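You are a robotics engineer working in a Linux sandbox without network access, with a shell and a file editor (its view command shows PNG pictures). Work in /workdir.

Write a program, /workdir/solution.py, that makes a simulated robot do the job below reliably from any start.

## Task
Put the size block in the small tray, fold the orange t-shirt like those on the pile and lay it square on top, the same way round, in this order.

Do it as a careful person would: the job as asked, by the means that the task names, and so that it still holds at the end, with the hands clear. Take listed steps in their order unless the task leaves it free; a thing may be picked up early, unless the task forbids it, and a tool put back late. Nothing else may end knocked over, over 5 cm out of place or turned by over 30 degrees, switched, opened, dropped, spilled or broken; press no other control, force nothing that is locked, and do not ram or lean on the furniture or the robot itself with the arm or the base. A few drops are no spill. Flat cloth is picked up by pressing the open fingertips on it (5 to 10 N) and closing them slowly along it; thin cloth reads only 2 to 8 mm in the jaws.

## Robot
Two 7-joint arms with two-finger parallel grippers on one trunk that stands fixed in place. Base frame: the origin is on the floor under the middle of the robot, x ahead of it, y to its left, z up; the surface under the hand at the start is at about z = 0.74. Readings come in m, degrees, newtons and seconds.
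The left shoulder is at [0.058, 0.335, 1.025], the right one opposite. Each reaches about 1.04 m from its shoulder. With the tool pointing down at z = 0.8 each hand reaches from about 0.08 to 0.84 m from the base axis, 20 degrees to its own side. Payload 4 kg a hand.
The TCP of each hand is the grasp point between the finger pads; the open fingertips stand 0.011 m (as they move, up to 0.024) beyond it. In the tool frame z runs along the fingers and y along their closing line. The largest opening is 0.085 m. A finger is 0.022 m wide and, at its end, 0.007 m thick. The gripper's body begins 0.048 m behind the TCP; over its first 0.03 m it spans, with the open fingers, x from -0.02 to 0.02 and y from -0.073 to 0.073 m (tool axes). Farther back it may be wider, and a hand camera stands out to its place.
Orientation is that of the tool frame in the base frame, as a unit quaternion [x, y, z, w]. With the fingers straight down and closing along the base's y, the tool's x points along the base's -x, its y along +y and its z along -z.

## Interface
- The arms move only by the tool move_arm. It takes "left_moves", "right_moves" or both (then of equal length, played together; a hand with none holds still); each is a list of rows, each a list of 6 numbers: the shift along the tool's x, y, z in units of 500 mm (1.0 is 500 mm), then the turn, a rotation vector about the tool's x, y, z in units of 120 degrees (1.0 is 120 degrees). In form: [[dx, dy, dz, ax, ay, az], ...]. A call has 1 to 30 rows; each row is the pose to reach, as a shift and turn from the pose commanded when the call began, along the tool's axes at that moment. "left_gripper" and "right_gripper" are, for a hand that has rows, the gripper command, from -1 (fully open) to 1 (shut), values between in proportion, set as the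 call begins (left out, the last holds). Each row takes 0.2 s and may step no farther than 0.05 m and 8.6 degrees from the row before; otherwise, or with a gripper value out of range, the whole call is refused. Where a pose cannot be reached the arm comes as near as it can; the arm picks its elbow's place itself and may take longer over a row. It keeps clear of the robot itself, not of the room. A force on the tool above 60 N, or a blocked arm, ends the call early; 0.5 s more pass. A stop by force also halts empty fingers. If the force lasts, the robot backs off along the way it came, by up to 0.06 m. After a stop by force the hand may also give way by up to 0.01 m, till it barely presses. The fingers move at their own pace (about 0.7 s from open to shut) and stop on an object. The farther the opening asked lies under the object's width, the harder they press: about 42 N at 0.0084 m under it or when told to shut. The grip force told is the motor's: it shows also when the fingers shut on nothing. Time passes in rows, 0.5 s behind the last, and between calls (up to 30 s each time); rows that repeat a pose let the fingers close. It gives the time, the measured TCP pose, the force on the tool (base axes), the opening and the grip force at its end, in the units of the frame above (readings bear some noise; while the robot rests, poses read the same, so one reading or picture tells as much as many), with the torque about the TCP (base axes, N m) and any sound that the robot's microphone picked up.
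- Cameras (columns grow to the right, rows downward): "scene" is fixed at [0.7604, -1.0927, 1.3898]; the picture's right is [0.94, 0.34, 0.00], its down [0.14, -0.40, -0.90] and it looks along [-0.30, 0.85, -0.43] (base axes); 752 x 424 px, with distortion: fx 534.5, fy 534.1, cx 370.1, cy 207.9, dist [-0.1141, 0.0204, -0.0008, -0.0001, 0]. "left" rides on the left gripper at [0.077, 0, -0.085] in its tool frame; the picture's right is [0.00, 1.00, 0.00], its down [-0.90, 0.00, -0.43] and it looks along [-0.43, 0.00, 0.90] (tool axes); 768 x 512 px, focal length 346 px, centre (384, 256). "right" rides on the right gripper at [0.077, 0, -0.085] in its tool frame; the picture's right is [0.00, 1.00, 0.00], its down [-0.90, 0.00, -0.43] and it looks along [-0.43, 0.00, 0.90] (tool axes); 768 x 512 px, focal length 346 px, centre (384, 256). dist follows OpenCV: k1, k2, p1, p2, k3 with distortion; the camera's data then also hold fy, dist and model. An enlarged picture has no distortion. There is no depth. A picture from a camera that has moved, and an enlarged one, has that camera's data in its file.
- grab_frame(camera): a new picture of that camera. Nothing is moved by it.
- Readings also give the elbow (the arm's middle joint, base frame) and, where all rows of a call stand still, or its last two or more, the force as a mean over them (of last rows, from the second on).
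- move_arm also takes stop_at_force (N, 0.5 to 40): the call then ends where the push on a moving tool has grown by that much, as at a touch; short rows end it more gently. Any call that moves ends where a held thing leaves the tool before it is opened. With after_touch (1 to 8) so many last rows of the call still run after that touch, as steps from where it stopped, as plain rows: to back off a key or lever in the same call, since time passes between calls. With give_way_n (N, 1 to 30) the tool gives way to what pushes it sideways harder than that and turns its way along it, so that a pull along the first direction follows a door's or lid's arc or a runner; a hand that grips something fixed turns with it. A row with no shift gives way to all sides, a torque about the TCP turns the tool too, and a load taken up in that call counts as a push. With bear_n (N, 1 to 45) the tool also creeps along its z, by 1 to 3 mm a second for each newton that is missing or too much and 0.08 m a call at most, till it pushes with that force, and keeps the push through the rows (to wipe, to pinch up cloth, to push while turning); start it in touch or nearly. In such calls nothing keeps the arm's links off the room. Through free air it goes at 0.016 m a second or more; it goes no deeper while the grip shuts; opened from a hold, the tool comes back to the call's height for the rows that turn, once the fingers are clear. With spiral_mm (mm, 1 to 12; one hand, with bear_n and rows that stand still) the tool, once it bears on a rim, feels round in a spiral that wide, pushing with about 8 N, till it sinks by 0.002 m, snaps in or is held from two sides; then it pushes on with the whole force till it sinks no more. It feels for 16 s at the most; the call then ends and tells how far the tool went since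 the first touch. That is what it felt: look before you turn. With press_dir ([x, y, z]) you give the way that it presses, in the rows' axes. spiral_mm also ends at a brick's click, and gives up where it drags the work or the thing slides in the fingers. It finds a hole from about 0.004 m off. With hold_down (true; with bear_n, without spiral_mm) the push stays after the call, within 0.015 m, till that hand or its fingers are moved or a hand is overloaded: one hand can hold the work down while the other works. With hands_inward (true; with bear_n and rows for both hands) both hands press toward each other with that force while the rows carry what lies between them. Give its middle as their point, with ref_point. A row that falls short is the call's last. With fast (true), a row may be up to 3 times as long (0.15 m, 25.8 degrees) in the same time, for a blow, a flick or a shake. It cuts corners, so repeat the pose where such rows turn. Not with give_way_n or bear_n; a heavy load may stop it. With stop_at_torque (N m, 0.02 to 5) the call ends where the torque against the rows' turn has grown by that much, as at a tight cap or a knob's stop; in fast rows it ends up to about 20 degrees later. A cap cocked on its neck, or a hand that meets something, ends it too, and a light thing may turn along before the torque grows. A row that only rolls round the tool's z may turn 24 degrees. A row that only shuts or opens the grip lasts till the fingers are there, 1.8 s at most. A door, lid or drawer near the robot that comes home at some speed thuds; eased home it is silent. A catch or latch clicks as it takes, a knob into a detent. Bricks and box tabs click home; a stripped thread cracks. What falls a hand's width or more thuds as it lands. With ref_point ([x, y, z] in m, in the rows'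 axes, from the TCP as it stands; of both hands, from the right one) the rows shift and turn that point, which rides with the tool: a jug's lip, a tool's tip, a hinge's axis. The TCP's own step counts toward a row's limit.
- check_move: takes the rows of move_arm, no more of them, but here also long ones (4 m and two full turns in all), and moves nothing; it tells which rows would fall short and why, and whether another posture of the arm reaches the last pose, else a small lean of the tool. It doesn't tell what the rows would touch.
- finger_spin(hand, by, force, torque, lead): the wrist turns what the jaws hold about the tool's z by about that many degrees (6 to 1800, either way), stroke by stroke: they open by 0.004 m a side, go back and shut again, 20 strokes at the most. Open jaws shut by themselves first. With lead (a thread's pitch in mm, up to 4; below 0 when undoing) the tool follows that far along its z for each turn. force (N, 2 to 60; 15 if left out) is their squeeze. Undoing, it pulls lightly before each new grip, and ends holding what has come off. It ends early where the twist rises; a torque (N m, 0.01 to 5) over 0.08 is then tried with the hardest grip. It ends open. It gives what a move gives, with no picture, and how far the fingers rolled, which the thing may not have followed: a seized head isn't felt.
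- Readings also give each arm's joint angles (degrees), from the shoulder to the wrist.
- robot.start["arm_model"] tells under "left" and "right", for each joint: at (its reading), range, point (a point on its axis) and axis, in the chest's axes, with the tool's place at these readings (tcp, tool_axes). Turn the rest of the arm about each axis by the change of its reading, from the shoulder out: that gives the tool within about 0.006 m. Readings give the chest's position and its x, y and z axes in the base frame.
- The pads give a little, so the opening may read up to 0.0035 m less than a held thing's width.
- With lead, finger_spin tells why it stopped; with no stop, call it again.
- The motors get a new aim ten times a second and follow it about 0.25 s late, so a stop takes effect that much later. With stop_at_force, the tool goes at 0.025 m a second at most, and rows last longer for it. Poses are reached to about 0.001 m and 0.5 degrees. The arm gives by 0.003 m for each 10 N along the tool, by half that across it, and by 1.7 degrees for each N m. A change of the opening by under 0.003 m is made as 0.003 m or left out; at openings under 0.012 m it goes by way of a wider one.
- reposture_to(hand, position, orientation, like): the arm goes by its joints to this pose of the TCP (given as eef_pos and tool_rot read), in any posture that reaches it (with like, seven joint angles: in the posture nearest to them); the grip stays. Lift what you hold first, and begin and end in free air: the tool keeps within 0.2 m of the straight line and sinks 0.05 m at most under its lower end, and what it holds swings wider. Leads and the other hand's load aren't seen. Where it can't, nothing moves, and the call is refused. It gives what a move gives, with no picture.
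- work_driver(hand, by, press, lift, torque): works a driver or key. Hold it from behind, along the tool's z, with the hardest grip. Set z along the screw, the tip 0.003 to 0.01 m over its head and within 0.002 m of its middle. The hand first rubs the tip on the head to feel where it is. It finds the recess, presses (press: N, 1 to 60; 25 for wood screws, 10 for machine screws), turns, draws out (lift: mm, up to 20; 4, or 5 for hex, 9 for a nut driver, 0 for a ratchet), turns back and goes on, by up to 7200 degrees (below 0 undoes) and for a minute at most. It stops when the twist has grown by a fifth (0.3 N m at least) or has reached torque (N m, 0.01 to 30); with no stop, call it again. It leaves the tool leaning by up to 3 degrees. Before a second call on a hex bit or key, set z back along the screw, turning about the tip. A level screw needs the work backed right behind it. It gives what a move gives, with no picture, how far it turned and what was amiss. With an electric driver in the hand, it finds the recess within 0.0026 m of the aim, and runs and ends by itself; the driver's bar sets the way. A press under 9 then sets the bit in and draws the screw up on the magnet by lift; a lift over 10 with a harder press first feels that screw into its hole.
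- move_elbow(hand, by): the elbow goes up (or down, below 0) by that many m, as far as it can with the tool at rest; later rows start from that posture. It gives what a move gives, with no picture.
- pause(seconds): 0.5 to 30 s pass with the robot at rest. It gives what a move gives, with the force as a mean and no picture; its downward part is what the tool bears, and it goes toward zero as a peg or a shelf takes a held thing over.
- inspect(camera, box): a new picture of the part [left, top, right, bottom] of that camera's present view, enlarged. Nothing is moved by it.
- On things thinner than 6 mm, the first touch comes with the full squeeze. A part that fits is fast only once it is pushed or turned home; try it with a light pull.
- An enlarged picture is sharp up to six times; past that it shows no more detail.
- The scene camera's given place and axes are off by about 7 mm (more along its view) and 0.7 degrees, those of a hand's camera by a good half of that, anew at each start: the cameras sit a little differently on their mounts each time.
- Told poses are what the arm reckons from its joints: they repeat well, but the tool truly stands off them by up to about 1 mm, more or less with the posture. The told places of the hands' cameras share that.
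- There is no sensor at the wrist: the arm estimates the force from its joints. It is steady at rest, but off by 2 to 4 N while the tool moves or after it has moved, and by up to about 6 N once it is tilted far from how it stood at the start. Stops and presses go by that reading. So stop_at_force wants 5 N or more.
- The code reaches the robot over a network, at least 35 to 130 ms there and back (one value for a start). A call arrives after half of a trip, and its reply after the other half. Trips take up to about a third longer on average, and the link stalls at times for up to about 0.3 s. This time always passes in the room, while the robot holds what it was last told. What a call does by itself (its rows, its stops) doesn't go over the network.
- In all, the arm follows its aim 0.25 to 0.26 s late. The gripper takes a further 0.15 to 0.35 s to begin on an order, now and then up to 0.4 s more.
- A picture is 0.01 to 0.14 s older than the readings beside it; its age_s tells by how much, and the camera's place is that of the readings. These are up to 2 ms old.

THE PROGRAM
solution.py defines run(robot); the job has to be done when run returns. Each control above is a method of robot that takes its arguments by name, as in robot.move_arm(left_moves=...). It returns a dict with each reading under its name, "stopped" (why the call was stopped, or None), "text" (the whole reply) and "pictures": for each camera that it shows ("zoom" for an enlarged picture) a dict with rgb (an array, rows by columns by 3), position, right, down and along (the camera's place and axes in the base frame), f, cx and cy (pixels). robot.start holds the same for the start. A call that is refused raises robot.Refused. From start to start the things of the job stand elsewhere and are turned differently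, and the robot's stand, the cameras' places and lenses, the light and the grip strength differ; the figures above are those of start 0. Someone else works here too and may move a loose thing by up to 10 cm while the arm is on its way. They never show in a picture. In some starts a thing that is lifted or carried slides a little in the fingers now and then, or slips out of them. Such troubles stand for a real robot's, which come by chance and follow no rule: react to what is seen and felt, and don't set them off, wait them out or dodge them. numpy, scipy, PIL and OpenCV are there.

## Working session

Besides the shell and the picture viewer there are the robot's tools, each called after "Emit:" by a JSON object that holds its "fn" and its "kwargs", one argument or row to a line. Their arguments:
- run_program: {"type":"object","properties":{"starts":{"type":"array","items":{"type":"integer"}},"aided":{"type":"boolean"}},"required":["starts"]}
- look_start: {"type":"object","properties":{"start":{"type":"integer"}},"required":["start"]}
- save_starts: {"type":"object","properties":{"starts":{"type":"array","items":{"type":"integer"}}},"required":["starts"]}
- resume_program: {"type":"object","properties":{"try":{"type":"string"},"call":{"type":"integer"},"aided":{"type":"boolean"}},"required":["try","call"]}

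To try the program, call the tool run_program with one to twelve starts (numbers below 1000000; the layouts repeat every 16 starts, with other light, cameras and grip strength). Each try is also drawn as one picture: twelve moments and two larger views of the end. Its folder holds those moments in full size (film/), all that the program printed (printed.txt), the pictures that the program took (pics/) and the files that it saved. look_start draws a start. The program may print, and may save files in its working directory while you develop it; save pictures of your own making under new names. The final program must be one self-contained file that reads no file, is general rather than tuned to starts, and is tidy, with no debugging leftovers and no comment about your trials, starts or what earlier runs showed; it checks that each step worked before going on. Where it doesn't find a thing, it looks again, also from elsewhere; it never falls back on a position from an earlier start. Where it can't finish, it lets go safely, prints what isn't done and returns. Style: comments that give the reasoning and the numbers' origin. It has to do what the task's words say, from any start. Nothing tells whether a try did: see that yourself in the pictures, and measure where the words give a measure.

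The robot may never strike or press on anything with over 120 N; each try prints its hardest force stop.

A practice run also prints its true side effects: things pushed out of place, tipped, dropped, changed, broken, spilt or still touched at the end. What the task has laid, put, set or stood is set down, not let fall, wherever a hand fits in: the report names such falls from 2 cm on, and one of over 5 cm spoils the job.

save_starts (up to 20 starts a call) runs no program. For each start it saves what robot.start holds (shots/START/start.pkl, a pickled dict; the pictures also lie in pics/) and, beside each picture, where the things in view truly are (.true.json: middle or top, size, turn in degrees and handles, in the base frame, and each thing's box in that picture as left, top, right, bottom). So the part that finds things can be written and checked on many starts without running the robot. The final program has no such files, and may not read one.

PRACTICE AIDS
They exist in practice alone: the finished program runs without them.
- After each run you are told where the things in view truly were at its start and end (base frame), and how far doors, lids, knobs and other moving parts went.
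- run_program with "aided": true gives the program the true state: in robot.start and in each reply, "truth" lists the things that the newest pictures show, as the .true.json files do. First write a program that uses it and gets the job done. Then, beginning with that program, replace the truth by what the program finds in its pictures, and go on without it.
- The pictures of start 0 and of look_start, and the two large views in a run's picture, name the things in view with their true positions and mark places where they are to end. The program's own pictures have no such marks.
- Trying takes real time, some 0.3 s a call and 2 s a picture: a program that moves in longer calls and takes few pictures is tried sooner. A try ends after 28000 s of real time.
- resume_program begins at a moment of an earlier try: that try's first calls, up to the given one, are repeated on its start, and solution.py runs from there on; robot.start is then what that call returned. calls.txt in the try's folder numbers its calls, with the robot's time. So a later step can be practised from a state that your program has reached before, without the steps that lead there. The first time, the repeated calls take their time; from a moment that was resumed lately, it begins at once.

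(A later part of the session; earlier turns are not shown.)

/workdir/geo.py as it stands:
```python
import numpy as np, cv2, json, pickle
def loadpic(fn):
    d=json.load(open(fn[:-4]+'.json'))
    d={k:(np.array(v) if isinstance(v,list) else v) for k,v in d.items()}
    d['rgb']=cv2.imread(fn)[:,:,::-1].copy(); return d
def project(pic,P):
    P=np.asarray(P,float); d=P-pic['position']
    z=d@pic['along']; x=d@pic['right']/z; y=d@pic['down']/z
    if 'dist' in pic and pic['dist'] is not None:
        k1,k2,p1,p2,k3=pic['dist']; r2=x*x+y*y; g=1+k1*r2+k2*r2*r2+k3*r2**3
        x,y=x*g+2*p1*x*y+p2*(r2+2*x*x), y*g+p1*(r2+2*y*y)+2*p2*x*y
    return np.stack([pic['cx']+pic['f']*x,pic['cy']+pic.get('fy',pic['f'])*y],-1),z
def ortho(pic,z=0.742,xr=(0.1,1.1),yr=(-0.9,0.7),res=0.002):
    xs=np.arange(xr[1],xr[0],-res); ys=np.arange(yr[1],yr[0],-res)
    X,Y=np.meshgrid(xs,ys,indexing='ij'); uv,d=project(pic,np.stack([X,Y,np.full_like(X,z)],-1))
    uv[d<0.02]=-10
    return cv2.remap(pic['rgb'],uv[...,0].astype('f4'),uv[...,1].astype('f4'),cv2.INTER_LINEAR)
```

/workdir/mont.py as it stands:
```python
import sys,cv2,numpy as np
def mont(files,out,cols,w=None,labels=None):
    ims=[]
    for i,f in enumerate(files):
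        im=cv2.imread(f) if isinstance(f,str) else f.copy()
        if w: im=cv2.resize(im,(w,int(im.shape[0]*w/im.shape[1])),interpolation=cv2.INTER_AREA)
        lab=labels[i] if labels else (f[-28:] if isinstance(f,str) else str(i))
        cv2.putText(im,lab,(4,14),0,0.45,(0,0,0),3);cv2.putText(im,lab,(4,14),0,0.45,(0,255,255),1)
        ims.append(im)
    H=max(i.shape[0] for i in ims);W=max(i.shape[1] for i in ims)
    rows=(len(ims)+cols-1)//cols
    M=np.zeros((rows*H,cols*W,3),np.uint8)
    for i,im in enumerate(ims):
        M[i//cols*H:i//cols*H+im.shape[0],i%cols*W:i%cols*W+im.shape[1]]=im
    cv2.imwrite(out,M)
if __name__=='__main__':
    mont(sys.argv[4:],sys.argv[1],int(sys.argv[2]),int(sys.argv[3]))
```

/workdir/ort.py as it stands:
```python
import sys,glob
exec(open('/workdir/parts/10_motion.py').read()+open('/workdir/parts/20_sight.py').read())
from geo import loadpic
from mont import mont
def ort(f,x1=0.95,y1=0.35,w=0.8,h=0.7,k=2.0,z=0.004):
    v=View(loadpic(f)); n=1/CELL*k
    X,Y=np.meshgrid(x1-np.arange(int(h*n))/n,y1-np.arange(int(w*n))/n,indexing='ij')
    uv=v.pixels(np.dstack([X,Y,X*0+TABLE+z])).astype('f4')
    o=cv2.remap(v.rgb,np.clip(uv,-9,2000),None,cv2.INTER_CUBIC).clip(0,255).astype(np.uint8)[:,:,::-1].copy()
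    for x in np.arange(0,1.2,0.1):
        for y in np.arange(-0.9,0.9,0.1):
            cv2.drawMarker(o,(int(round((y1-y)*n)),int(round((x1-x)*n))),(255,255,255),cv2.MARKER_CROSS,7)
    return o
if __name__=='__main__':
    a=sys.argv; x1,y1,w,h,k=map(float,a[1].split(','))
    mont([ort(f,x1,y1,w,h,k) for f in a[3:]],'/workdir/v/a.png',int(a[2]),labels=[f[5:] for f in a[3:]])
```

Emit:
{"fn": "run_program", "kwargs": {
  "starts": [16,17,18,19,21,23,24,25,26,27,28,30]
}}

```text
start 16: the program ran to its end; ended at 178 s after 131 calls; force stops 0; side effects: none; picture: runs/019_start16/film.png
truly, at the start (base frame, m): size block middle [0.549, -0.363, 0.811], turned -60.0 degrees; tee dish top [0.448, 0.259, 0.744], turned -38.0 degrees; orange t-shirt middle [0.632, -0.028, 0.773], its own corners (two of the hem, then the upper outer ends) [[0.619, -0.078, 0.775], [0.604, -0.059, 0.741], [0.629, 0.012, 0.741], [0.687, -0.135, 0.751]], the middle of its top edge [0.695, -0.018, 0.742], 17% lying open; small tray middle [0.448, 0.259, 0.748], turned -38.0 degrees; folded orange t-shirt middle [0.571, -0.35, 0.792], turned -68.0 degrees; folded orange t-shirt middle [0.578, -0.356, 0.771], turned -67.0 degrees; folded orange t-shirt middle [0.581, -0.347, 0.75], turned -70.0 degrees
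truly, at the end (base frame, m): size block middle [0.45, 0.252, 0.753], turned -40.0 degrees; tee dish top [0.451, 0.257, 0.744], turned -40.0 degrees; orange t-shirt middle [0.632, -0.028, 0.773], its own corners (two of the hem, then the upper outer ends) [[0.619, -0.078, 0.775], [0.604, -0.059, 0.741], [0.629, 0.012, 0.741], [0.687, -0.135, 0.751]], the middle of its top edge [0.695, -0.018, 0.742], 17% lying open

start 17: the program ran to its end; ended at 112 s after 81 calls; force stops 0; side effects: none; picture: runs/019_start17/film.png
truly, at the start (base frame, m): size block middle [0.522, -0.317, 0.811], turned -107.0 degrees; tee dish top [0.512, 0.411, 0.744], turned 18.0 degrees; orange t-shirt middle [0.617, 0.048, 0.773], its own corners (two of the hem, then the upper outer ends) [[0.606, -0.002, 0.775], [0.59, 0.017, 0.741], [0.611, 0.088, 0.741], [0.677, -0.056, 0.751]], the middle of its top edge [0.679, 0.062, 0.742], 17% lying open; folded orange t-shirt middle [0.547, -0.325, 0.792], turned -115.0 degrees; folded orange t-shirt middle [0.546, -0.331, 0.771], turned -114.0 degrees; folded orange t-shirt middle [0.554, -0.325, 0.75], turned -117.0 degrees; small tray middle [0.512, 0.411, 0.748], turned 18.0 degrees
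truly, at the end (base frame, m): size block middle [0.508, 0.41, 0.753], turned -59.0 degrees; tee dish top [0.513, 0.409, 0.744], turned 18.0 degrees; orange t-shirt middle [0.617, 0.048, 0.773], its own corners (two of the hem, then the upper outer ends) [[0.606, -0.002, 0.775], [0.59, 0.017, 0.741], [0.611, 0.088, 0.741], [0.677, -0.056, 0.751]], the middle of its top edge [0.679, 0.062, 0.742], 17% lying open; folded orange t-shirt middle [0.547, -0.325, 0.792], turned -115.0 degrees; folded orange t-shirt middle [0.546, -0.331, 0.771], turned -114.0 degrees

start 18: the program ran to its end; ended at 127 s after 88 calls; force stops 0; side effects: none; picture: runs/019_start18/film.png
truly, at the start (base frame, m): size block middle [0.434, -0.326, 0.811], turned -96.0 degrees; tee dish top [0.333, 0.297, 0.744], turned 6.0 degrees; orange t-shirt middle [0.477, 0.123, 0.773], its own corners (two of the hem, then the upper outer ends) [[0.442, 0.085, 0.775], [0.438, 0.109, 0.741], [0.493, 0.16, 0.741], [0.476, 0.003, 0.751]], the middle of its top edge [0.537, 0.103, 0.742], 18% lying open; small tray middle [0.333, 0.297, 0.748], turned 6.0 degrees; folded orange t-shirt middle [0.46, -0.329, 0.792], turned -104.0 degrees; folded orange t-shirt middle [0.46, -0.344, 0.771], turned -103.0 degrees; folded orange t-shirt middle [0.467, -0.337, 0.75], turned -105.0 degrees
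truly, at the end (base frame, m): size block middle [0.434, -0.326, 0.811], turned -96.0 degrees; tee dish top [0.333, 0.297, 0.744], turned 6.0 degrees; orange t-shirt middle [0.477, 0.123, 0.773], its own corners (two of the hem, then the upper outer ends) [[0.442, 0.085, 0.775], [0.438, 0.109, 0.741], [0.493, 0.16, 0.741], [0.476, 0.003, 0.751]], the middle of its top edge [0.537, 0.103, 0.742], 18% lying open; folded orange t-shirt middle [0.46, -0.329, 0.792], turned -104.0 degrees; folded orange t-shirt middle [0.46, -0.344, 0.771], turned -103.0 degrees; folded orange t-shirt middle [0.467, -0.337, 0.75], turned -105.0 degrees
TROUBLE the block is not in the tray

start 19: the program ran to its end; ended at 116 s after 79 calls; force stops 0; side effects: none; picture: runs/019_start19/film.png
truly, at the start (base frame, m): size block middle [0.498, -0.567, 0.811], turned -58.0 degrees; tee dish top [0.442, 0.114, 0.744], turned -14.0 degrees; orange t-shirt middle [0.489, -0.071, 0.773], its own corners (two of the hem, then the upper outer ends) [[0.465, -0.117, 0.775], [0.454, -0.095, 0.741], [0.494, -0.031, 0.741], [0.52, -0.187, 0.751]], the middle of its top edge [0.552, -0.074, 0.742], 17% lying open; folded orange t-shirt middle [0.52, -0.554, 0.792], turned -66.0 degrees; small tray middle [0.442, 0.114, 0.748], turned -14.0 degrees; folded orange t-shirt middle [0.526, -0.559, 0.771], turned -65.0 degrees; folded orange t-shirt middle [0.529, -0.552, 0.75], turned -67.0 degrees
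truly, at the end (base frame, m): size block middle [0.438, 0.099, 0.753], turned 77.0 degrees; tee dish top [0.439, 0.102, 0.744], turned -14.0 degrees; orange t-shirt middle [0.489, -0.071, 0.773], its own corners (two of the hem, then the upper outer ends) [[0.465, -0.117, 0.775], [0.454, -0.095, 0.741], [0.494, -0.031, 0.741], [0.52, -0.187, 0.751]], the middle of its top edge [0.552, -0.074, 0.742], 17% lying open

start 21: the program ran to its end; ended at 118 s after 79 calls; force stops 0; side effects: none; picture: runs/019_start21/film.png
truly, at the start (base frame, m): size block middle [0.57, -0.514, 0.811], turned -88.0 degrees; tee dish top [0.678, 0.17, 0.744], turned -1.0 degrees; orange t-shirt middle [0.669, -0.149, 0.773], its own corners (two of the hem, then the upper outer ends) [[0.631, -0.183, 0.775], [0.629, -0.158, 0.741], [0.688, -0.113, 0.741], [0.656, -0.268, 0.751]], the middle of its top edge [0.727, -0.175, 0.742], 17% lying open; small tray middle [0.678, 0.17, 0.748], turned -1.0 degrees; folded orange t-shirt middle [0.596, -0.514, 0.792], turned -96.0 degrees; folded orange t-shirt middle [0.597, -0.525, 0.771], turned -95.0 degrees; folded orange t-shirt middle [0.603, -0.522, 0.75], turned -98.0 degrees
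truly, at the end (base frame, m): size block middle [0.57, -0.514, 0.811], turned -88.0 degrees; tee dish top [0.678, 0.17, 0.744], turned -1.0 degrees; orange t-shirt middle [0.669, -0.149, 0.773], its own corners (two of the hem, then the upper outer ends) [[0.631, -0.183, 0.775], [0.629, -0.158, 0.741], [0.688, -0.113, 0.741], [0.656, -0.268, 0.751]], the middle of its top edge [0.727, -0.175, 0.742], 17% lying open; folded orange t-shirt middle [0.596, -0.514, 0.792], turned -96.0 degrees; folded orange t-shirt middle [0.597, -0.525, 0.771], turned -95.0 degrees; folded orange t-shirt middle [0.603, -0.522, 0.75], turned -98.0 degrees
TROUBLE the block is not in the tray

start 23: the program ran to its end; ended at 143 s after 99 calls; force stops 0; side effects: none; picture: runs/019_start23/film.png
truly, at the start (base frame, m): size block middle [0.661, -0.444, 0.811], turned -85.0 degrees; tee dish top [0.5, 0.166, 0.744], turned 16.0 degrees; orange t-shirt middle [0.592, -0.001, 0.773], its own corners (two of the hem, then the upper outer ends) [[0.567, -0.046, 0.775], [0.557, -0.023, 0.741], [0.598, 0.039, 0.741], [0.62, -0.118, 0.751]], the middle of its top edge [0.655, -0.005, 0.742], 18% lying open; small tray middle [0.5, 0.166, 0.748], turned 16.0 degrees
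truly, at the end (base frame, m): size block middle [0.504, 0.17, 0.753], turned -75.0 degrees; tee dish top [0.505, 0.169, 0.744], turned 14.0 degrees; orange t-shirt middle [0.592, -0.001, 0.773], its own corners (two of the hem, then the upper outer ends) [[0.567, -0.046, 0.775], [0.557, -0.023, 0.741], [0.598, 0.039, 0.741], [0.62, -0.118, 0.751]], the middle of its top edge [0.655, -0.005, 0.742], 18% lying open

start 24: the program ran to its end; ended at 114 s after 81 calls; force stops 0; side effects: none; picture: runs/019_start24/film.png
truly, at the start (base frame, m): size block middle [0.461, -0.421, 0.811], turned -98.0 degrees; tee dish top [0.396, 0.263, 0.744], turned 2.0 degrees; orange t-shirt middle [0.496, -0.068, 0.773], its own corners (two of the hem, then the upper outer ends) [[0.457, -0.102, 0.775], [0.455, -0.077, 0.741], [0.515, -0.032, 0.741], [0.481, -0.187, 0.751]], the middle of its top edge [0.553, -0.094, 0.742], 17% lying open; folded orange t-shirt middle [0.486, -0.425, 0.792], turned -105.0 degrees; folded orange t-shirt middle [0.487, -0.438, 0.771], turned -104.0 degrees; folded orange t-shirt middle [0.494, -0.432, 0.75], turned -107.0 degrees; small tray middle [0.396, 0.263, 0.748], turned 2.0 degrees
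truly, at the end (base frame, m): size block middle [0.4, 0.259, 0.753], turned 3.0 degrees; tee dish top [0.399, 0.257, 0.744], turned 0.0 degrees; orange t-shirt middle [0.496, -0.068, 0.773], its own corners (two of the hem, then the upper outer ends) [[0.457, -0.102, 0.775], [0.455, -0.077, 0.741], [0.515, -0.032, 0.741], [0.481, -0.187, 0.751]], the middle of its top edge [0.553, -0.094, 0.742], 17% lying open; folded orange t-shirt middle [0.486, -0.425, 0.792], turned -105.0 degrees; folded orange t-shirt middle [0.487, -0.438, 0.771], turned -104.0 degrees

start 25: the program ran to its end; ended at 118 s after 87 calls; force stops 0; side effects: tee block was dropped, not set down; picture: runs/019_start25/film.png
truly, at the start (base frame, m): size block middle [0.515, -0.54, 0.811], turned -72.0 degrees; tee dish top [0.365, 0.067, 0.744], turned 23.0 degrees; orange t-shirt middle [0.426, -0.18, 0.773], its own corners (two of the hem, then the upper outer ends) [[0.41, -0.229, 0.775], [0.396, -0.208, 0.741], [0.425, -0.14, 0.741], [0.474, -0.29, 0.751]], the middle of its top edge [0.489, -0.173, 0.742], 17% lying open; small tray middle [0.365, 0.067, 0.748], turned 23.0 degrees; folded orange t-shirt middle [0.54, -0.532, 0.792], turned -80.0 degrees; folded orange t-shirt middle [0.546, -0.533, 0.771], turned -79.0 degrees; folded orange t-shirt middle [0.551, -0.526, 0.75], turned -81.0 degrees
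truly, at the end (base frame, m): size block middle [0.426, -0.318, 0.749], turned -111.0 degrees; tee dish top [0.365, 0.067, 0.744], turned 23.0 degrees; orange t-shirt middle [0.426, -0.18, 0.773], its own corners (two of the hem, then the upper outer ends) [[0.41, -0.229, 0.775], [0.396, -0.208, 0.741], [0.425, -0.14, 0.741], [0.474, -0.29, 0.751]], the middle of its top edge [0.489, -0.173, 0.742], 17% lying open; folded orange t-shirt middle [0.54, -0.532, 0.792], turned -80.0 degrees; folded orange t-shirt middle [0.546, -0.533, 0.771], turned -79.0 degrees; folded orange t-shirt middle [0.551, -0.526, 0.75], turned -81.0 degrees; small tray middle [0.365, 0.067, 0.748], turned 23.0 degrees
TROUBLE the block is not in the tray

start 26: the program ran to its end; ended at 162 s after 118 calls; force stops 0; side effects: none; picture: runs/019_start26/film.png
truly, at the start (base frame, m): size block middle [0.568, -0.421, 0.811], turned -97.0 degrees; tee dish top [0.475, 0.22, 0.744], turned 27.0 degrees; orange t-shirt middle [0.501, -0.061, 0.773], its own corners (two of the hem, then the upper outer ends) [[0.473, -0.104, 0.775], [0.464, -0.081, 0.741], [0.509, -0.021, 0.741], [0.521, -0.179, 0.751]], the middle of its top edge [0.564, -0.069, 0.742], 18% lying open; small tray middle [0.475, 0.22, 0.748], turned 27.0 degrees; folded orange t-shirt middle [0.593, -0.424, 0.792], turned -105.0 degrees; folded orange t-shirt middle [0.594, -0.438, 0.771], turned -103.0 degrees; folded orange t-shirt middle [0.601, -0.432, 0.75], turned -106.0 degrees
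truly, at the end (base frame, m): size block middle [0.47, 0.213, 0.753], turned -62.0 degrees; tee dish top [0.469, 0.213, 0.744], turned 27.0 degrees; orange t-shirt middle [0.501, -0.061, 0.773], its own corners (two of the hem, then the upper outer ends) [[0.473, -0.104, 0.775], [0.464, -0.081, 0.741], [0.509, -0.021, 0.741], [0.521, -0.179, 0.751]], the middle of its top edge [0.564, -0.069, 0.742], 18% lying open

start 27: the program ran to its end; ended at 145 s after 108 calls; force stops 0; side effects: none; picture: runs/019_start27/film.png
truly, at the start (base frame, m): size block middle [0.563, -0.338, 0.811], turned -88.0 degrees; tee dish top [0.601, 0.315, 0.744], turned 30.0 degrees; orange t-shirt middle [0.538, -0.094, 0.773], its own corners (two of the hem, then the upper outer ends) [[0.515, -0.14, 0.775], [0.503, -0.118, 0.741], [0.542, -0.054, 0.741], [0.57, -0.21, 0.751]], the middle of its top edge [0.601, -0.096, 0.742], 18% lying open; small tray middle [0.601, 0.315, 0.748], turned 30.0 degrees; folded orange t-shirt middle [0.589, -0.338, 0.792], turned -96.0 degrees; folded orange t-shirt middle [0.591, -0.348, 0.771], turned -95.0 degrees; folded orange t-shirt middle [0.597, -0.345, 0.75], turned -97.0 degrees
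truly, at the end (base frame, m): size block middle [0.598, 0.299, 0.753], turned -60.0 degrees; tee dish top [0.6, 0.303, 0.744], turned 30.0 degrees; orange t-shirt middle [0.538, -0.094, 0.773], its own corners (two of the hem, then the upper outer ends) [[0.515, -0.14, 0.775], [0.503, -0.118, 0.741], [0.542, -0.054, 0.741], [0.57, -0.21, 0.751]], the middle of its top edge [0.601, -0.096, 0.742], 18% lying open; folded orange t-shirt middle [0.589, -0.338, 0.792], turned -96.0 degrees

start 28: the program ran to its end; ended at 139 s after 102 calls; force stops 0; side effects: none; picture: runs/019_start28/film.png
truly, at the start (base frame, m): size block middle [0.591, -0.412, 0.811], turned -106.0 degrees; tee dish top [0.607, 0.243, 0.744], turned 5.0 degrees; orange t-shirt middle [0.711, -0.076, 0.773], its own corners (two of the hem, then the upper outer ends) [[0.67, -0.107, 0.775], [0.67, -0.082, 0.741], [0.733, -0.042, 0.741], [0.689, -0.194, 0.751]], the middle of its top edge [0.767, -0.106, 0.742], 17% lying open; folded orange t-shirt middle [0.615, -0.42, 0.792], turned -114.0 degrees; folded orange t-shirt middle [0.615, -0.426, 0.771], turned -113.0 degrees; folded orange t-shirt middle [0.622, -0.421, 0.75], turned -116.0 degrees; small tray middle [0.607, 0.243, 0.748], turned 5.0 degrees
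truly, at the end (base frame, m): size block middle [0.601, 0.247, 0.753], turned 3.0 degrees; tee dish top [0.609, 0.248, 0.744], turned 4.0 degrees; orange t-shirt middle [0.711, -0.076, 0.773], its own corners (two of the hem, then the upper outer ends) [[0.67, -0.107, 0.775], [0.67, -0.082, 0.741], [0.733, -0.042, 0.741], [0.689, -0.194, 0.751]], the middle of its top edge [0.767, -0.106, 0.742], 17% lying open

start 30: the program ran to its end; ended at 133 s after 102 calls; force stops 0; side effects: none; picture: runs/019_start30/film.png
truly, at the start (base frame, m): size block middle [0.687, -0.393, 0.811], turned -67.0 degrees; tee dish top [0.591, 0.211, 0.744], turned 7.0 degrees; orange t-shirt middle [0.666, -0.119, 0.773], its own corners (two of the hem, then the upper outer ends) [[0.632, -0.158, 0.775], [0.627, -0.133, 0.741], [0.681, -0.081, 0.741], [0.667, -0.239, 0.751]], the middle of its top edge [0.726, -0.137, 0.742], 18% lying open; small tray middle [0.591, 0.211, 0.748], turned 7.0 degrees; folded orange t-shirt middle [0.711, -0.384, 0.792], turned -75.0 degrees; folded orange t-shirt middle [0.717, -0.385, 0.771], turned -74.0 degrees; folded orange t-shirt middle [0.721, -0.377, 0.75], turned -76.0 degrees
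truly, at the end (base frame, m): size block middle [0.589, 0.21, 0.753], turned 2.0 degrees; tee dish top [0.589, 0.21, 0.744], turned 7.0 degrees; orange t-shirt middle [0.666, -0.119, 0.773], its own corners (two of the hem, then the upper outer ends) [[0.632, -0.158, 0.775], [0.627, -0.133, 0.741], [0.681, -0.081, 0.741], [0.667, -0.239, 0.751]], the middle of its top edge [0.726, -0.137, 0.742], 18% lying open
```

```bash
cd /workdir; for s in 18 21 25; do echo == $s; cut -c1-200 runs/019_start$s/log.txt | head -34; done; for s in 16 17 19 23 24 26 27 28 30; do echo == $s; grep -v '^   ' runs/019_start$s/log.txt | grep -E '^(table|pile|lane|trouble|cpu|  tray grip)' | cut -c1-150; done
```

```text
== 18
     1.2 w   3 move 3 rows  l [0.42, 0.28, 1.2] F0.1 w0.0853 r [0.42, -0.28, 1.201] F1.4 w0.0853
    11.4 w  13 repose  l [0.407, 0.17, 1.254] F1.8 w0.0853 r [0.42, -0.28, 1.2] F1.7 w0.0853
    22.1 w  25 repose  l [0.407, 0.17, 1.254] F2.1 w0.0853 r [0.407, -0.17, 1.254] F0.5 w0.0853
    23.1 w  27 move 2 rows  l [0.404, 0.17, 1.256] F0.8 w0.0853 r [0.403, -0.17, 1.256] F-0.8 w0.0853
    25.0 w  31 move 3 rows  l [0.446, 0.169, 1.245] F1.3 w0.0853 r [0.446, -0.169, 1.245] F-0.3 w0.0853
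table [ 0.249 -0.403] [0.877 0.559]
    26.8 w  35 move 2 rows  l [0.409, 0.099, 1.212] F2.8 w0.0853 r [0.41, -0.183, 1.213] F-0.7 w0.0853
    28.3 w  39 move 2 rows  l [0.409, 0.098, 1.212] F2.2 w0.0853 r [0.409, -0.182, 1.212] F-0.3 w0.0853
tray [0.345 0.297] 93.56508343360817 [0.048 0.046] block [ 0.434 -0.323] 85.54213079088353 [0.026 0.02 ] 0.07499999999999998
    32.1 w  46 move 5 rows  l [0.382, 0.579, 1.2] F1.7 w0.0853 r [0.419, -0.322, 1.001] F-0.1 w0.0853
    37.2 w  51 move 2 rows  l [0.382, 0.579, 1.2] F1.9 w0.0853 r [0.419, -0.321, 0.922] F0.7 w0.0853
  close look [ 0.434 -0.323] (array([ 0.434, -0.325]), 84.62485331172326, array([0.025, 0.021]))
    39.7 w  56 move 2 rows  l [0.382, 0.579, 1.2] F1.5 w0.0853 r [0.422, -0.322, 0.911] F-1.5 w0.0731 right hand out of reach, approached as far as the arm can: row 1 (row 1: joint 4 at its end (1 is 
    40.5 w  57 move 13 rows  l [0.381, 0.579, 1.2] F1.4 w0.0853 r [0.424, -0.322, 0.907] F0.3 w0.0731 right hand out of reach, approached as far as the arm can: row 1 (row 1: joint 4 at its end (1 is 
    41.3 w  58 move 1 rows  l [0.382, 0.579, 1.2] F1.4 w0.0853 r [0.426, -0.324, 0.913] F-0.8 w0.0731
    43.1 w  59 hold 0.035784634343286194  l [0.382, 0.579, 1.2] F1.4 w0.0853 r [0.427, -0.324, 0.913] F-1.0 w0.0360
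    44.1 w  61 move 2 rows  l [0.382, 0.579, 1.2] F1.5 w0.0853 r [0.426, -0.325, 0.967] F-1.5 w0.0360
trouble the block is not in the fingers
    47.6 w  65 move 6 rows  l [0.411, 0.099, 1.213] F1.6 w0.0853 r [0.409, -0.182, 1.212] F1.4 w0.0853
    50.9 w  70 move 5 rows  l [0.41, 0.418, 1.212] F2.0 w0.0853 r [0.41, 0.139, 1.213] F0.1 w0.0853
    53.8 w  76 move 5 rows  l [0.409, 0.098, 1.211] F1.6 w0.0853 r [0.409, -0.183, 1.213] F0.1 w0.0853
tray [0.336 0.3  ] 5.931823147503964 [0.055 0.048] block [ 0.434 -0.323] 85.45201660132919 [0.026 0.02 ] 0.07499999999999998
    57.6 w  82 move 5 rows  l [0.381, 0.579, 1.202] F1.5 w0.0853 r [0.417, -0.322, 1.002] F0.0 w0.0853
    63.1 w  88 move 2 rows  l [0.381, 0.579, 1.201] F1.2 w0.0853 r [0.42, -0.322, 0.921] F-0.3 w0.0853
  close look [ 0.434 -0.323] (array([ 0.434, -0.325]), 85.80043993381504, array([0.025, 0.02 ]))
    65.6 w  92 move 2 rows  l [0.381, 0.579, 1.201] F1.3 w0.0853 r [0.423, -0.322, 0.911] F-0.3 w0.0731 right hand out of reach, approached as far as the arm can: row 1 (row 1: joint 4 at its end (1 i
    66.4 w  94 move 13 rows  l [0.381, 0.579, 1.201] F1.1 w0.0853 r [0.424, -0.321, 0.907] F0.2 w0.0731 right hand out of reach, approached as far as the arm can: row 1 (row 1: joint 4 at its end (1 i
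    67.2 w  94 move 1 rows  l [0.381, 0.579, 1.201] F1.2 w0.0853 r [0.426, -0.325, 0.913] F-0.7 w0.0731
    68.6 w  96 hold 0.03576392250605831  l [0.381, 0.579, 1.201] F1.1 w0.0853 r [0.426, -0.326, 0.913] F-0.7 w0.0365
    69.7 w  98 move 2 rows  l [0.381, 0.579, 1.201] F1.1 w0.0853 r [0.426, -0.324, 0.967] F-0.7 w0.0365
trouble the block is not in the fingers
    73.2 w 102 move 6 rows  l [0.407, 0.1, 1.21] F0.7 w0.0853 r [0.409, -0.182, 1.212] F0.6 w0.0847
    75.2 w 106 move 2 rows  l [0.409, 0.097, 1.212] F0.5 w0.0853 r [0.41, -0.182, 1.212] F0.2 w0.0847
tray [0.346 0.297] 92.52257372677049 [0.047 0.045] block [ 0.434 -0.323] 85.56879774115055 [0.026 0.02 ] 0.07499999999999998
== 21
     1.6 w   3 move 3 rows  l [0.42, 0.28, 1.201] F-1.1 w0.0851 r [0.42, -0.28, 1.2] F0.0 w0.0851
    12.3 w  14 repose  l [0.407, 0.17, 1.254] F-0.2 w0.0851 r [0.42, -0.28, 1.2] F1.0 w0.0851
    20.4 w  24 repose  l [0.407, 0.17, 1.254] F-0.8 w0.0851 r [0.406, -0.17, 1.254] F-0.8 w0.0851
    21.4 w  26 move 2 rows  l [0.403, 0.17, 1.255] F-0.9 w0.0851 r [0.404, -0.17, 1.255] F-1.9 w0.0851
    23.3 w  31 move 3 rows  l [0.445, 0.17, 1.245] F0.5 w0.0851 r [0.445, -0.17, 1.245] F-1.6 w0.0851
table [ 0.351 -0.523] [0.979 0.351]
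    25.8 w  36 move 4 rows  l [0.511, -0.066, 1.212] F0.2 w0.0851 r [0.512, -0.346, 1.213] F-2.3 w0.0851
    27.2 w  40 move 2 rows  l [0.511, -0.066, 1.212] F0.6 w0.0851 r [0.511, -0.346, 1.212] F-2.8 w0.0851
tray [0.681 0.161] 179.3168311550349 [0.056 0.048] block [ 0.571 -0.499] 91.66257884411853 [0.022 0.019] 0.10499999999999998
    31.1 w  48 move 7 rows  l [0.382, 0.582, 1.2] F0.3 w0.0851 r [0.556, -0.5, 1.031] F-0.8 w0.0851
    32.4 w  50 move 2 rows  l [0.383, 0.581, 1.2] F0.4 w0.0851 r [0.557, -0.499, 0.952] F-1.2 w0.0851
  close look [ 0.571 -0.499] (array([ 0.573, -0.507]), -179.75873953777557, array([0.018, 0.014]))
    34.2 w  53 move 2 rows  l [0.383, 0.581, 1.2] F0.2 w0.0851 r [0.565, -0.507, 0.884] F-1.1 w0.0503
    37.0 w  57 move 7 rows stopped in row 6 (right hand): the force on the tool changed by as much as was asked; the commanded pose now lies on the row's line, as far along as the tool got l [0.383, 0
    37.8 w  60 move 1 rows  l [0.383, 0.581, 1.2] F0.1 w0.0851 r [0.565, -0.507, 0.848] F-1.8 w0.0503
    39.2 w  62 hold 0.0130026140658197  l [0.383, 0.581, 1.2] F-0.1 w0.0851 r [0.565, -0.507, 0.848] F-0.8 w0.0131
    40.6 w  64 move 2 rows  l [0.383, 0.581, 1.2] F0.5 w0.0851 r [0.565, -0.507, 0.903] F-3.3 w0.0131
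trouble the block is not in the fingers
    44.4 w  68 move 8 rows  l [0.511, -0.067, 1.213] F-1.0 w0.0851 r [0.511, -0.345, 1.211] F-1.3 w0.0851
    45.9 w  72 move 2 rows  l [0.512, -0.066, 1.212] F0.0 w0.0851 r [0.512, -0.346, 1.212] F-1.5 w0.0851
tray [0.681 0.161] -0.35244847503431437 [0.056 0.048] block [ 0.571 -0.5  ] 91.65837646808706 [0.021 0.02 ] 0.09999999999999998
    50.4 w  79 move 7 rows  l [0.384, 0.579, 1.2] F-0.1 w0.0851 r [0.556, -0.502, 1.027] F-2.8 w0.0851
    51.6 w  81 move 2 rows  l [0.384, 0.58, 1.2] F0.5 w0.0851 r [0.557, -0.501, 0.946] F-2.3 w0.0851
  close look [ 0.571 -0.5  ] (array([ 0.573, -0.507]), -179.75873953777557, array([0.018, 0.014]))
    52.9 w  84 move 2 rows  l [0.384, 0.58, 1.2] F0.7 w0.0851 r [0.564, -0.507, 0.88] F-1.5 w0.0503
    55.4 w  87 move 7 rows stopped in row 5 (right hand): the force on the tool changed by as much as was asked; the commanded pose now lies on the row's line, as far along as the tool got l [0.384, 0
    56.3 w  90 move 1 rows  l [0.384, 0.579, 1.2] F1.0 w0.0851 r [0.564, -0.506, 0.849] F-1.2 w0.0503
    57.7 w  91 hold 0.0130026140658197  l [0.384, 0.579, 1.2] F0.8 w0.0851 r [0.564, -0.506, 0.849] F-1.1 w0.0131
    59.2 w  93 move 2 rows  l [0.384, 0.579, 1.2] F1.2 w0.0851 r [0.565, -0.507, 0.903] F-1.1 w0.0131
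trouble the block is not in the fingers
    63.6 w  97 move 8 rows  l [0.511, -0.064, 1.213] F0.9 w0.0851 r [0.512, -0.345, 1.212] F-1.2 w0.0851
    65.0 w 101 move 2 rows  l [0.511, -0.066, 1.212] F1.2 w0.0851 r [0.511, -0.346, 1.212] F-1.2 w0.0851
tray [0.681 0.16 ] -1.0367748831585242 [0.056 0.048] block [ 0.571 -0.5  ] 90.98257081528804 [0.021 0.02 ] 0.09999999999999998
    69.6 w 108 move 7 rows  l [0.384, 0.578, 1.202] F0.1 w0.0851 r [0.558, -0.501, 1.027] F-1.6 w0.0851
== 25
     2.1 w   4 move 3 rows  l [0.419, 0.28, 1.2] F0.9 w0.0851 r [0.42, -0.28, 1.2] F-1.3 w0.0851
    12.9 w  15 repose  l [0.406, 0.17, 1.254] F-0.3 w0.0851 r [0.42, -0.28, 1.2] F0.2 w0.0851
    20.9 w  24 repose  l [0.406, 0.17, 1.254] F0.6 w0.0851 r [0.407, -0.17, 1.254] F-1.7 w0.0851
    21.8 w  26 move 2 rows  l [0.403, 0.17, 1.256] F0.6 w0.0851 r [0.402, -0.17, 1.255] F-0.9 w0.0851
    23.5 w  32 move 3 rows  l [0.446, 0.17, 1.245] F-0.7 w0.0851 r [0.446, -0.17, 1.245] F-0.4 w0.0851
table [ 0.247 -0.571] [0.875 0.349]
    25.6 w  37 move 4 rows  l [0.407, -0.091, 1.212] F-0.2 w0.0851 r [0.407, -0.371, 1.212] F-2.0 w0.0851
    26.8 w  41 move 2 rows  l [0.407, -0.092, 1.213] F0.2 w0.0851 r [0.408, -0.371, 1.212] F-1.0 w0.0851
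tray [0.364 0.063] 23.011945048524968 [0.054 0.048] block [ 0.514 -0.535] 107.14521975444995 [0.025 0.02 ] 0.08499999999999998
    30.4 w  48 move 7 rows  l [0.379, 0.582, 1.197] F-1.4 w0.0851 r [0.5, -0.54, 1.012] F-1.1 w0.0851
    31.5 w  49 move 2 rows  l [0.379, 0.58, 1.198] F0.1 w0.0851 r [0.5, -0.54, 0.931] F-0.3 w0.0851
  close look [ 0.514 -0.535] (array([ 0.516, -0.54 ]), 108.38246147462831, array([0.024, 0.02 ]))
    32.6 w  51 move 2 rows  l [0.379, 0.58, 1.198] F0.3 w0.0851 r [0.508, -0.542, 0.865] F-0.4 w0.0704
    35.3 w  57 move 8 rows stopped in row 6 (right hand): the force on the tool changed by as much as was asked; the commanded pose now lies on the row's line, as far along as the tool got l [0.379, 0
    36.1 w  59 move 1 rows  l [0.379, 0.58, 1.198] F0.5 w0.0851 r [0.508, -0.543, 0.828] F1.1 w0.0704
    37.4 w  61 hold 0.033300334946588406  l [0.379, 0.58, 1.198] F0.4 w0.0851 r [0.508, -0.543, 0.827] F0.5 w0.0499
    38.6 w  64 move 3 rows  l [0.379, 0.58, 1.198] F0.8 w0.0851 r [0.509, -0.543, 0.89] F-0.8 w0.0499
    42.0 w  70 move 21 rows  l [0.379, 0.58, 1.198] F0.9 w0.0851 r [0.423, -0.346, 0.889] F1.6 w0.0499 right hand out of reach, approached as far as the arm can: row 9 (row 9: joint 4 at its end (1 is
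    46.4 w  76 move 6 rows  l [0.379, 0.58, 1.198] F0.2 w0.0851 r [0.419, -0.336, 0.891] F-1.1 w0.0499 right hand out of reach, approached as far as the arm can: row 1 (row 1: joint 4, 7 at its end (1
  close look [0.364 0.063] None
    47.8 w  80 move 6 rows  l [0.379, 0.58, 1.198] F0.8 w0.0851 r [0.415, -0.328, 0.897] F-0.2 w0.0499 right hand out of reach, approached as far as the arm can: row 1 (row 1: joint 4, 7 at its end (1
trouble a thing is no longer where it was seen
    48.7 w  83 move 1 rows  l [0.379, 0.58, 1.198] F1.2 w0.0851 r [0.416, -0.328, 0.893] F0.6 w0.0499 right hand out of reach, approached as far as the arm can: row 1 (row 1: joint 4, 7 at its end (1 
    49.5 w  84 move 13 rows  l [0.379, 0.58, 1.198] F0.0 w0.0851 r [0.417, -0.33, 0.889] F2.2 w0.0499 right hand out of reach, approached as far as the arm can: row 1 (row 1: joint 4, 7 at its end (1 
    50.8 w  87 hold 0.0699  l [0.379, 0.58, 1.198] F0.0 w0.0851 r [0.417, -0.33, 0.888] F2.8 w0.0701 heard: thud
    54.7 w  92 move 8 rows  l [0.408, -0.092, 1.213] F1.1 w0.0851 r [0.407, -0.37, 1.213] F-0.1 w0.0851
    56.0 w  96 move 2 rows  l [0.408, -0.09, 1.213] F-0.3 w0.0851 r [0.407, -0.371, 1.212] F-0.5 w0.0851
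tray [0.365 0.061] 23.808584747598193 [0.055 0.047] block [ 0.425 -0.32 ] 70.21782484674779 [0.026 0.021] 0.01
    60.1 w 103 move 7 rows  l [0.381, 0.58, 1.202] F0.3 w0.0851 r [0.412, -0.314, 0.936] F-1.4 w0.0851
    63.6 w 107 move 2 rows  l [0.381, 0.58, 1.202] F0.2 w0.0851 r [0.412, -0.315, 0.899] F-0.4 w0.0851 right hand out of reach, approached as far as the arm can: row 1 (row 1: joint 4 at its end (1 is
  close look [ 0.425 -0.32 ] (array([ 0.427, -0.319]), 70.35113761630765, array([0.026, 0.021]))
    65.2 w 110 move 3 rows  l [0.381, 0.58, 1.202] F0.1 w0.0851 r [0.412, -0.315, 0.897] F0.1 w0.0742 right hand out of reach, approached as far as the arm can: row 1 (row 1: joint 4 at its end (1 is 
    65.9 w 111 move 15 rows  l [0.381, 0.58, 1.202] F0.1 w0.0851 r [0.412, -0.315, 0.894] F-2.5 w0.0742 right hand out of reach, approached as far as the arm can: row 1 (row 1: joint 4 at its end (1 i
    66.7 w 112 move 1 rows  l [0.381, 0.58, 1.202] F0.1 w0.0851 r [0.42, -0.316, 0.901] F-1.3 w0.0742
== 16
table [ 0.355 -0.387] [0.979 0.451]
trouble the block is not in the fingers
trouble the block is not in the fingers
pile [ 0.573 -0.355] 20.46517618975695 [0.109 0.098] 1131 [ 0.532 -0.364] 0.06250000000000001
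pile [ 0.571 -0.354] 20.052813466013948 [0.108 0.098] 1111 [ 0.531 -0.364] 0.06250000000000001
lane 0.08469684220945828 room now -0.1884265 then -0.008236214 [0.76 0.36]
  tray grip 0.01 -127.79748651450268 (np.float64(0.0), np.float64(-0.05247808199658072)) 10 -1.7561928226415375
  tray grip 0.01 50.11354715726867 (np.float64(0.0), np.float64(0.05251553426289741)) 10 0.33277350558711305
cpu 7.241227683
== 17
table [ 0.347 -0.635] [0.971 0.559]
pile [ 0.542 -0.322] 154.7749292379686 [0.11  0.099] 1175 [ 0.506 -0.298] 0.06110000000000006
pile [ 0.542 -0.323] 154.45035425739536 [0.11  0.099] 1165 [ 0.507 -0.299] 0.06110000000000006
lane 0.12391382415317695 room now -0.071255274 then 0.025 [0.75 0.43]
  tray grip 0.009000000000000001 -72.17761045256357 (np.float64(0.016764235435504603), np.float64(-0.05224328948012668)) 10 -0.2802802881725768
  tray grip 0.009000000000000001 -72.58642124114652 (np.float64(0.016682659522415735), np.float64(-0.05225395382789824)) 10 0.12853050041039182
cpu 4.893788081
== 19
table [ 0.201 -0.781] [0.825 0.399]
pile [ 0.509 -0.558] 22.74794487537082 [0.108 0.097] 1193 [ 0.47  -0.569] 0.06330000000000004
pile [ 0.511 -0.557] 22.56462131092212 [0.107 0.097] 1108 [ 0.472 -0.568] 0.06330000000000004
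lane -0.1165727449252037 room now -0.1024451 then 0.025 [0.44 0.26]
  tray grip 0.01 -103.67402774635377 (np.float64(0.0), np.float64(-0.05224314642438654)) 10 0.18586384297270797
  tray grip 0.01 -103.60777810683601 (np.float64(0.0), np.float64(-0.052136518276728876)) 10 0.11961420345494389
cpu 4.453838894
== 23
table [ 0.403 -0.737] [1.029 0.465]
pile [ 0.688 -0.443] 175.89543254905874 [0.112 0.101] 1279 [ 0.646 -0.434] 0.05989999999999997
pile [ 0.688 -0.443] 175.8512853811348 [0.112 0.101] 1217 [ 0.646 -0.434] 0.05989999999999997
lane -0.023953522738071498 room now -0.15385734 then 0.025 [0.5  0.36]
  tray grip 0.01 -75.23733177604333 (np.float64(0.0), np.float64(-0.052941882511830386)) 10 -0.431635127027306
  tray grip 0.01 -76.33876834675574 (np.float64(0.0), np.float64(-0.05292941748586665)) 10 0.6698014436851167
cpu 5.726147057
== 24
table [ 0.247 -0.749] [0.881 0.461]
pile [ 0.482 -0.428] 163.51369024527855 [0.11 0.1 ] 1235 [ 0.444 -0.41 ] 0.07299999999999997
pile [ 0.483 -0.428] 163.73827729994503 [0.11  0.099] 1221 [ 0.444 -0.41 ] 0.07299999999999997
lane 0.008100336606776282 room now -0.08778064 then 0.025 [0.4  0.38]
  tray grip 0.01 -88.63906935008714 (np.float64(0.0), np.float64(-0.053448820719859534)) 10 -0.8744845299761437
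  tray grip 0.01 90.40800064114467 (np.float64(0.0), np.float64(0.05293323822108762)) 10 0.0784454787920481
cpu 4.951862075
== 26
table [ 0.241 -0.435] [0.873 0.463]
trouble the block is not in the fingers
pile [ 0.584 -0.426] 165.24949793980056 [0.112 0.101] 1260 [ 0.545 -0.409] 0.06410000000000006
pile [ 0.585 -0.427] 164.7556043625397 [0.111 0.101] 1249 [ 0.546 -0.409] 0.06410000000000006
lane 0.0100366414718146 room now -0.14787108 then 0.025 [0.63 0.32]
  tray grip 0.01 -62.59309822524415 (np.float64(0.0), np.float64(-0.054293587662523235)) 10 0.18606883143809227
  tray grip 0.01 -62.219623375839504 (np.float64(0.0), np.float64(-0.054266797288671155)) 10 -0.18740601796653777
cpu 6.096844501
== 27
table [ 0.351 -0.355] [0.979 0.443]
trouble the block is not in the fingers
pile [ 0.585 -0.343] 173.18942580844327 [0.11  0.099] 1104 [ 0.545 -0.331] 0.0626
pile [ 0.586 -0.342] 172.93119318800973 [0.109 0.098] 1074 [ 0.546 -0.331] 0.0626
lane 0.07899830542363784 room now -0.11748949 then -0.008341399 [0.71 0.35]
  tray grip 0.01 -60.16796518690536 (np.float64(0.0), np.float64(-0.05407836755172607)) 10 -0.05951694124331652
  tray grip 0.01 -60.64294599714172 (np.float64(0.0), np.float64(-0.05409855108949428)) 10 0.41546386899304366
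  tray grip 0.01 -60.528871770904544 (np.float64(0.0), np.float64(-0.054247370858395004)) 10 0.3013896427558791
cpu 5.562131386
== 28
table [ 0.405 -0.775] [1.037 0.409]
pile [ 0.614 -0.413] 154.7066575054991 [0.111 0.1  ] 1173 [ 0.579 -0.388] 0.06210000000000006
pile [ 0.614 -0.413] 154.40590169235043 [0.11 0.1 ] 1135 [ 0.579 -0.389] 0.06210000000000006
lane 0.03521533781715752 room now -0.12965566 then 0.025 [0.82 0.33]
  tray grip 0.005864378729531107 4.996993153861467 (np.float64(-0.013891501412831306), np.float64(0.04399655054370911)) 10 -0.7396512083350615
  tray grip 0.005001023428892979 4.285217585820135 (np.float64(-0.013948293223533447), np.float64(0.04383326120646638)) 10 -0.02787564029372902
cpu 6.349399532
== 30
table [ 0.407 -0.793] [1.029 0.415]
pile [ 0.707 -0.386] 13.88340555883037 [0.112 0.101] 1122 [ 0.665 -0.39 ] 0.0606
pile [ 0.707 -0.386] 13.632251300198645 [0.112 0.101] 1113 [ 0.665 -0.391] 0.0606
lane 0.04907700918594793 room now -0.17987981 then 0.025 [0.82 0.34]
  tray grip 0.01 -83.50846170877094 (np.float64(0.0), np.float64(-0.05614585739241034)) 10 0.10291658356447897
  tray grip 0.008086569307979949 6.722016669916059 (np.float64(-0.030134627855406427), np.float64(-0.04571024756136123)) 10 -0.1275617951225172
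cpu 6.076188075
```

```bash
cd /workdir && ls runs/019_start16/pics | grep png | tr '\n' ' '; python - <<'E'
import glob,cv2,numpy as np,re
from mont import mont
from ort import ort
from space import things,rect
ims=[]
def nth(s,pat):
    return sorted(glob.glob(f'runs/019_start{s}/pics/*_right.png'))
for s in (16,21,26,27):
    F=nth(s,0)
    for f in F[4:7]:
        ims.append(cv2.imread(f)[60:400,130:640])
mont(ims,'v/a.png',4,480)
E
```

```text
000_left.png 000_right.png 000_scene.png 007_left.png 008_right.png 010_left.png 011_right.png 013_left.png 014_right.png 017_left.png 018_right.png 020_left.png 021_right.png 025_right.png 034_left.png 035_right.png 037_left.png 038_right.png 040_left.png 041_right.png 045_right.png 059_left.png 060_right.png 063_left.png 064_right.png 066_left.png 067_right.png 071_right.png 081_right.png 090_left.png 091_right.png 093_left.png 094_right.png 097_left.png 098_right.png 100_right.png 102_right.png 104_left.png 105_right.png 108_left.png 109_right.png 111_left.png 112_right.png 115_left.png 116_right.png 120_left.png 121_left.png 132_left.png 133_right.png 135_left.png 136_right.png 140_left.png 141_left.png 151_left.png 152_right.png 154_left.png 155_right.png 
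```

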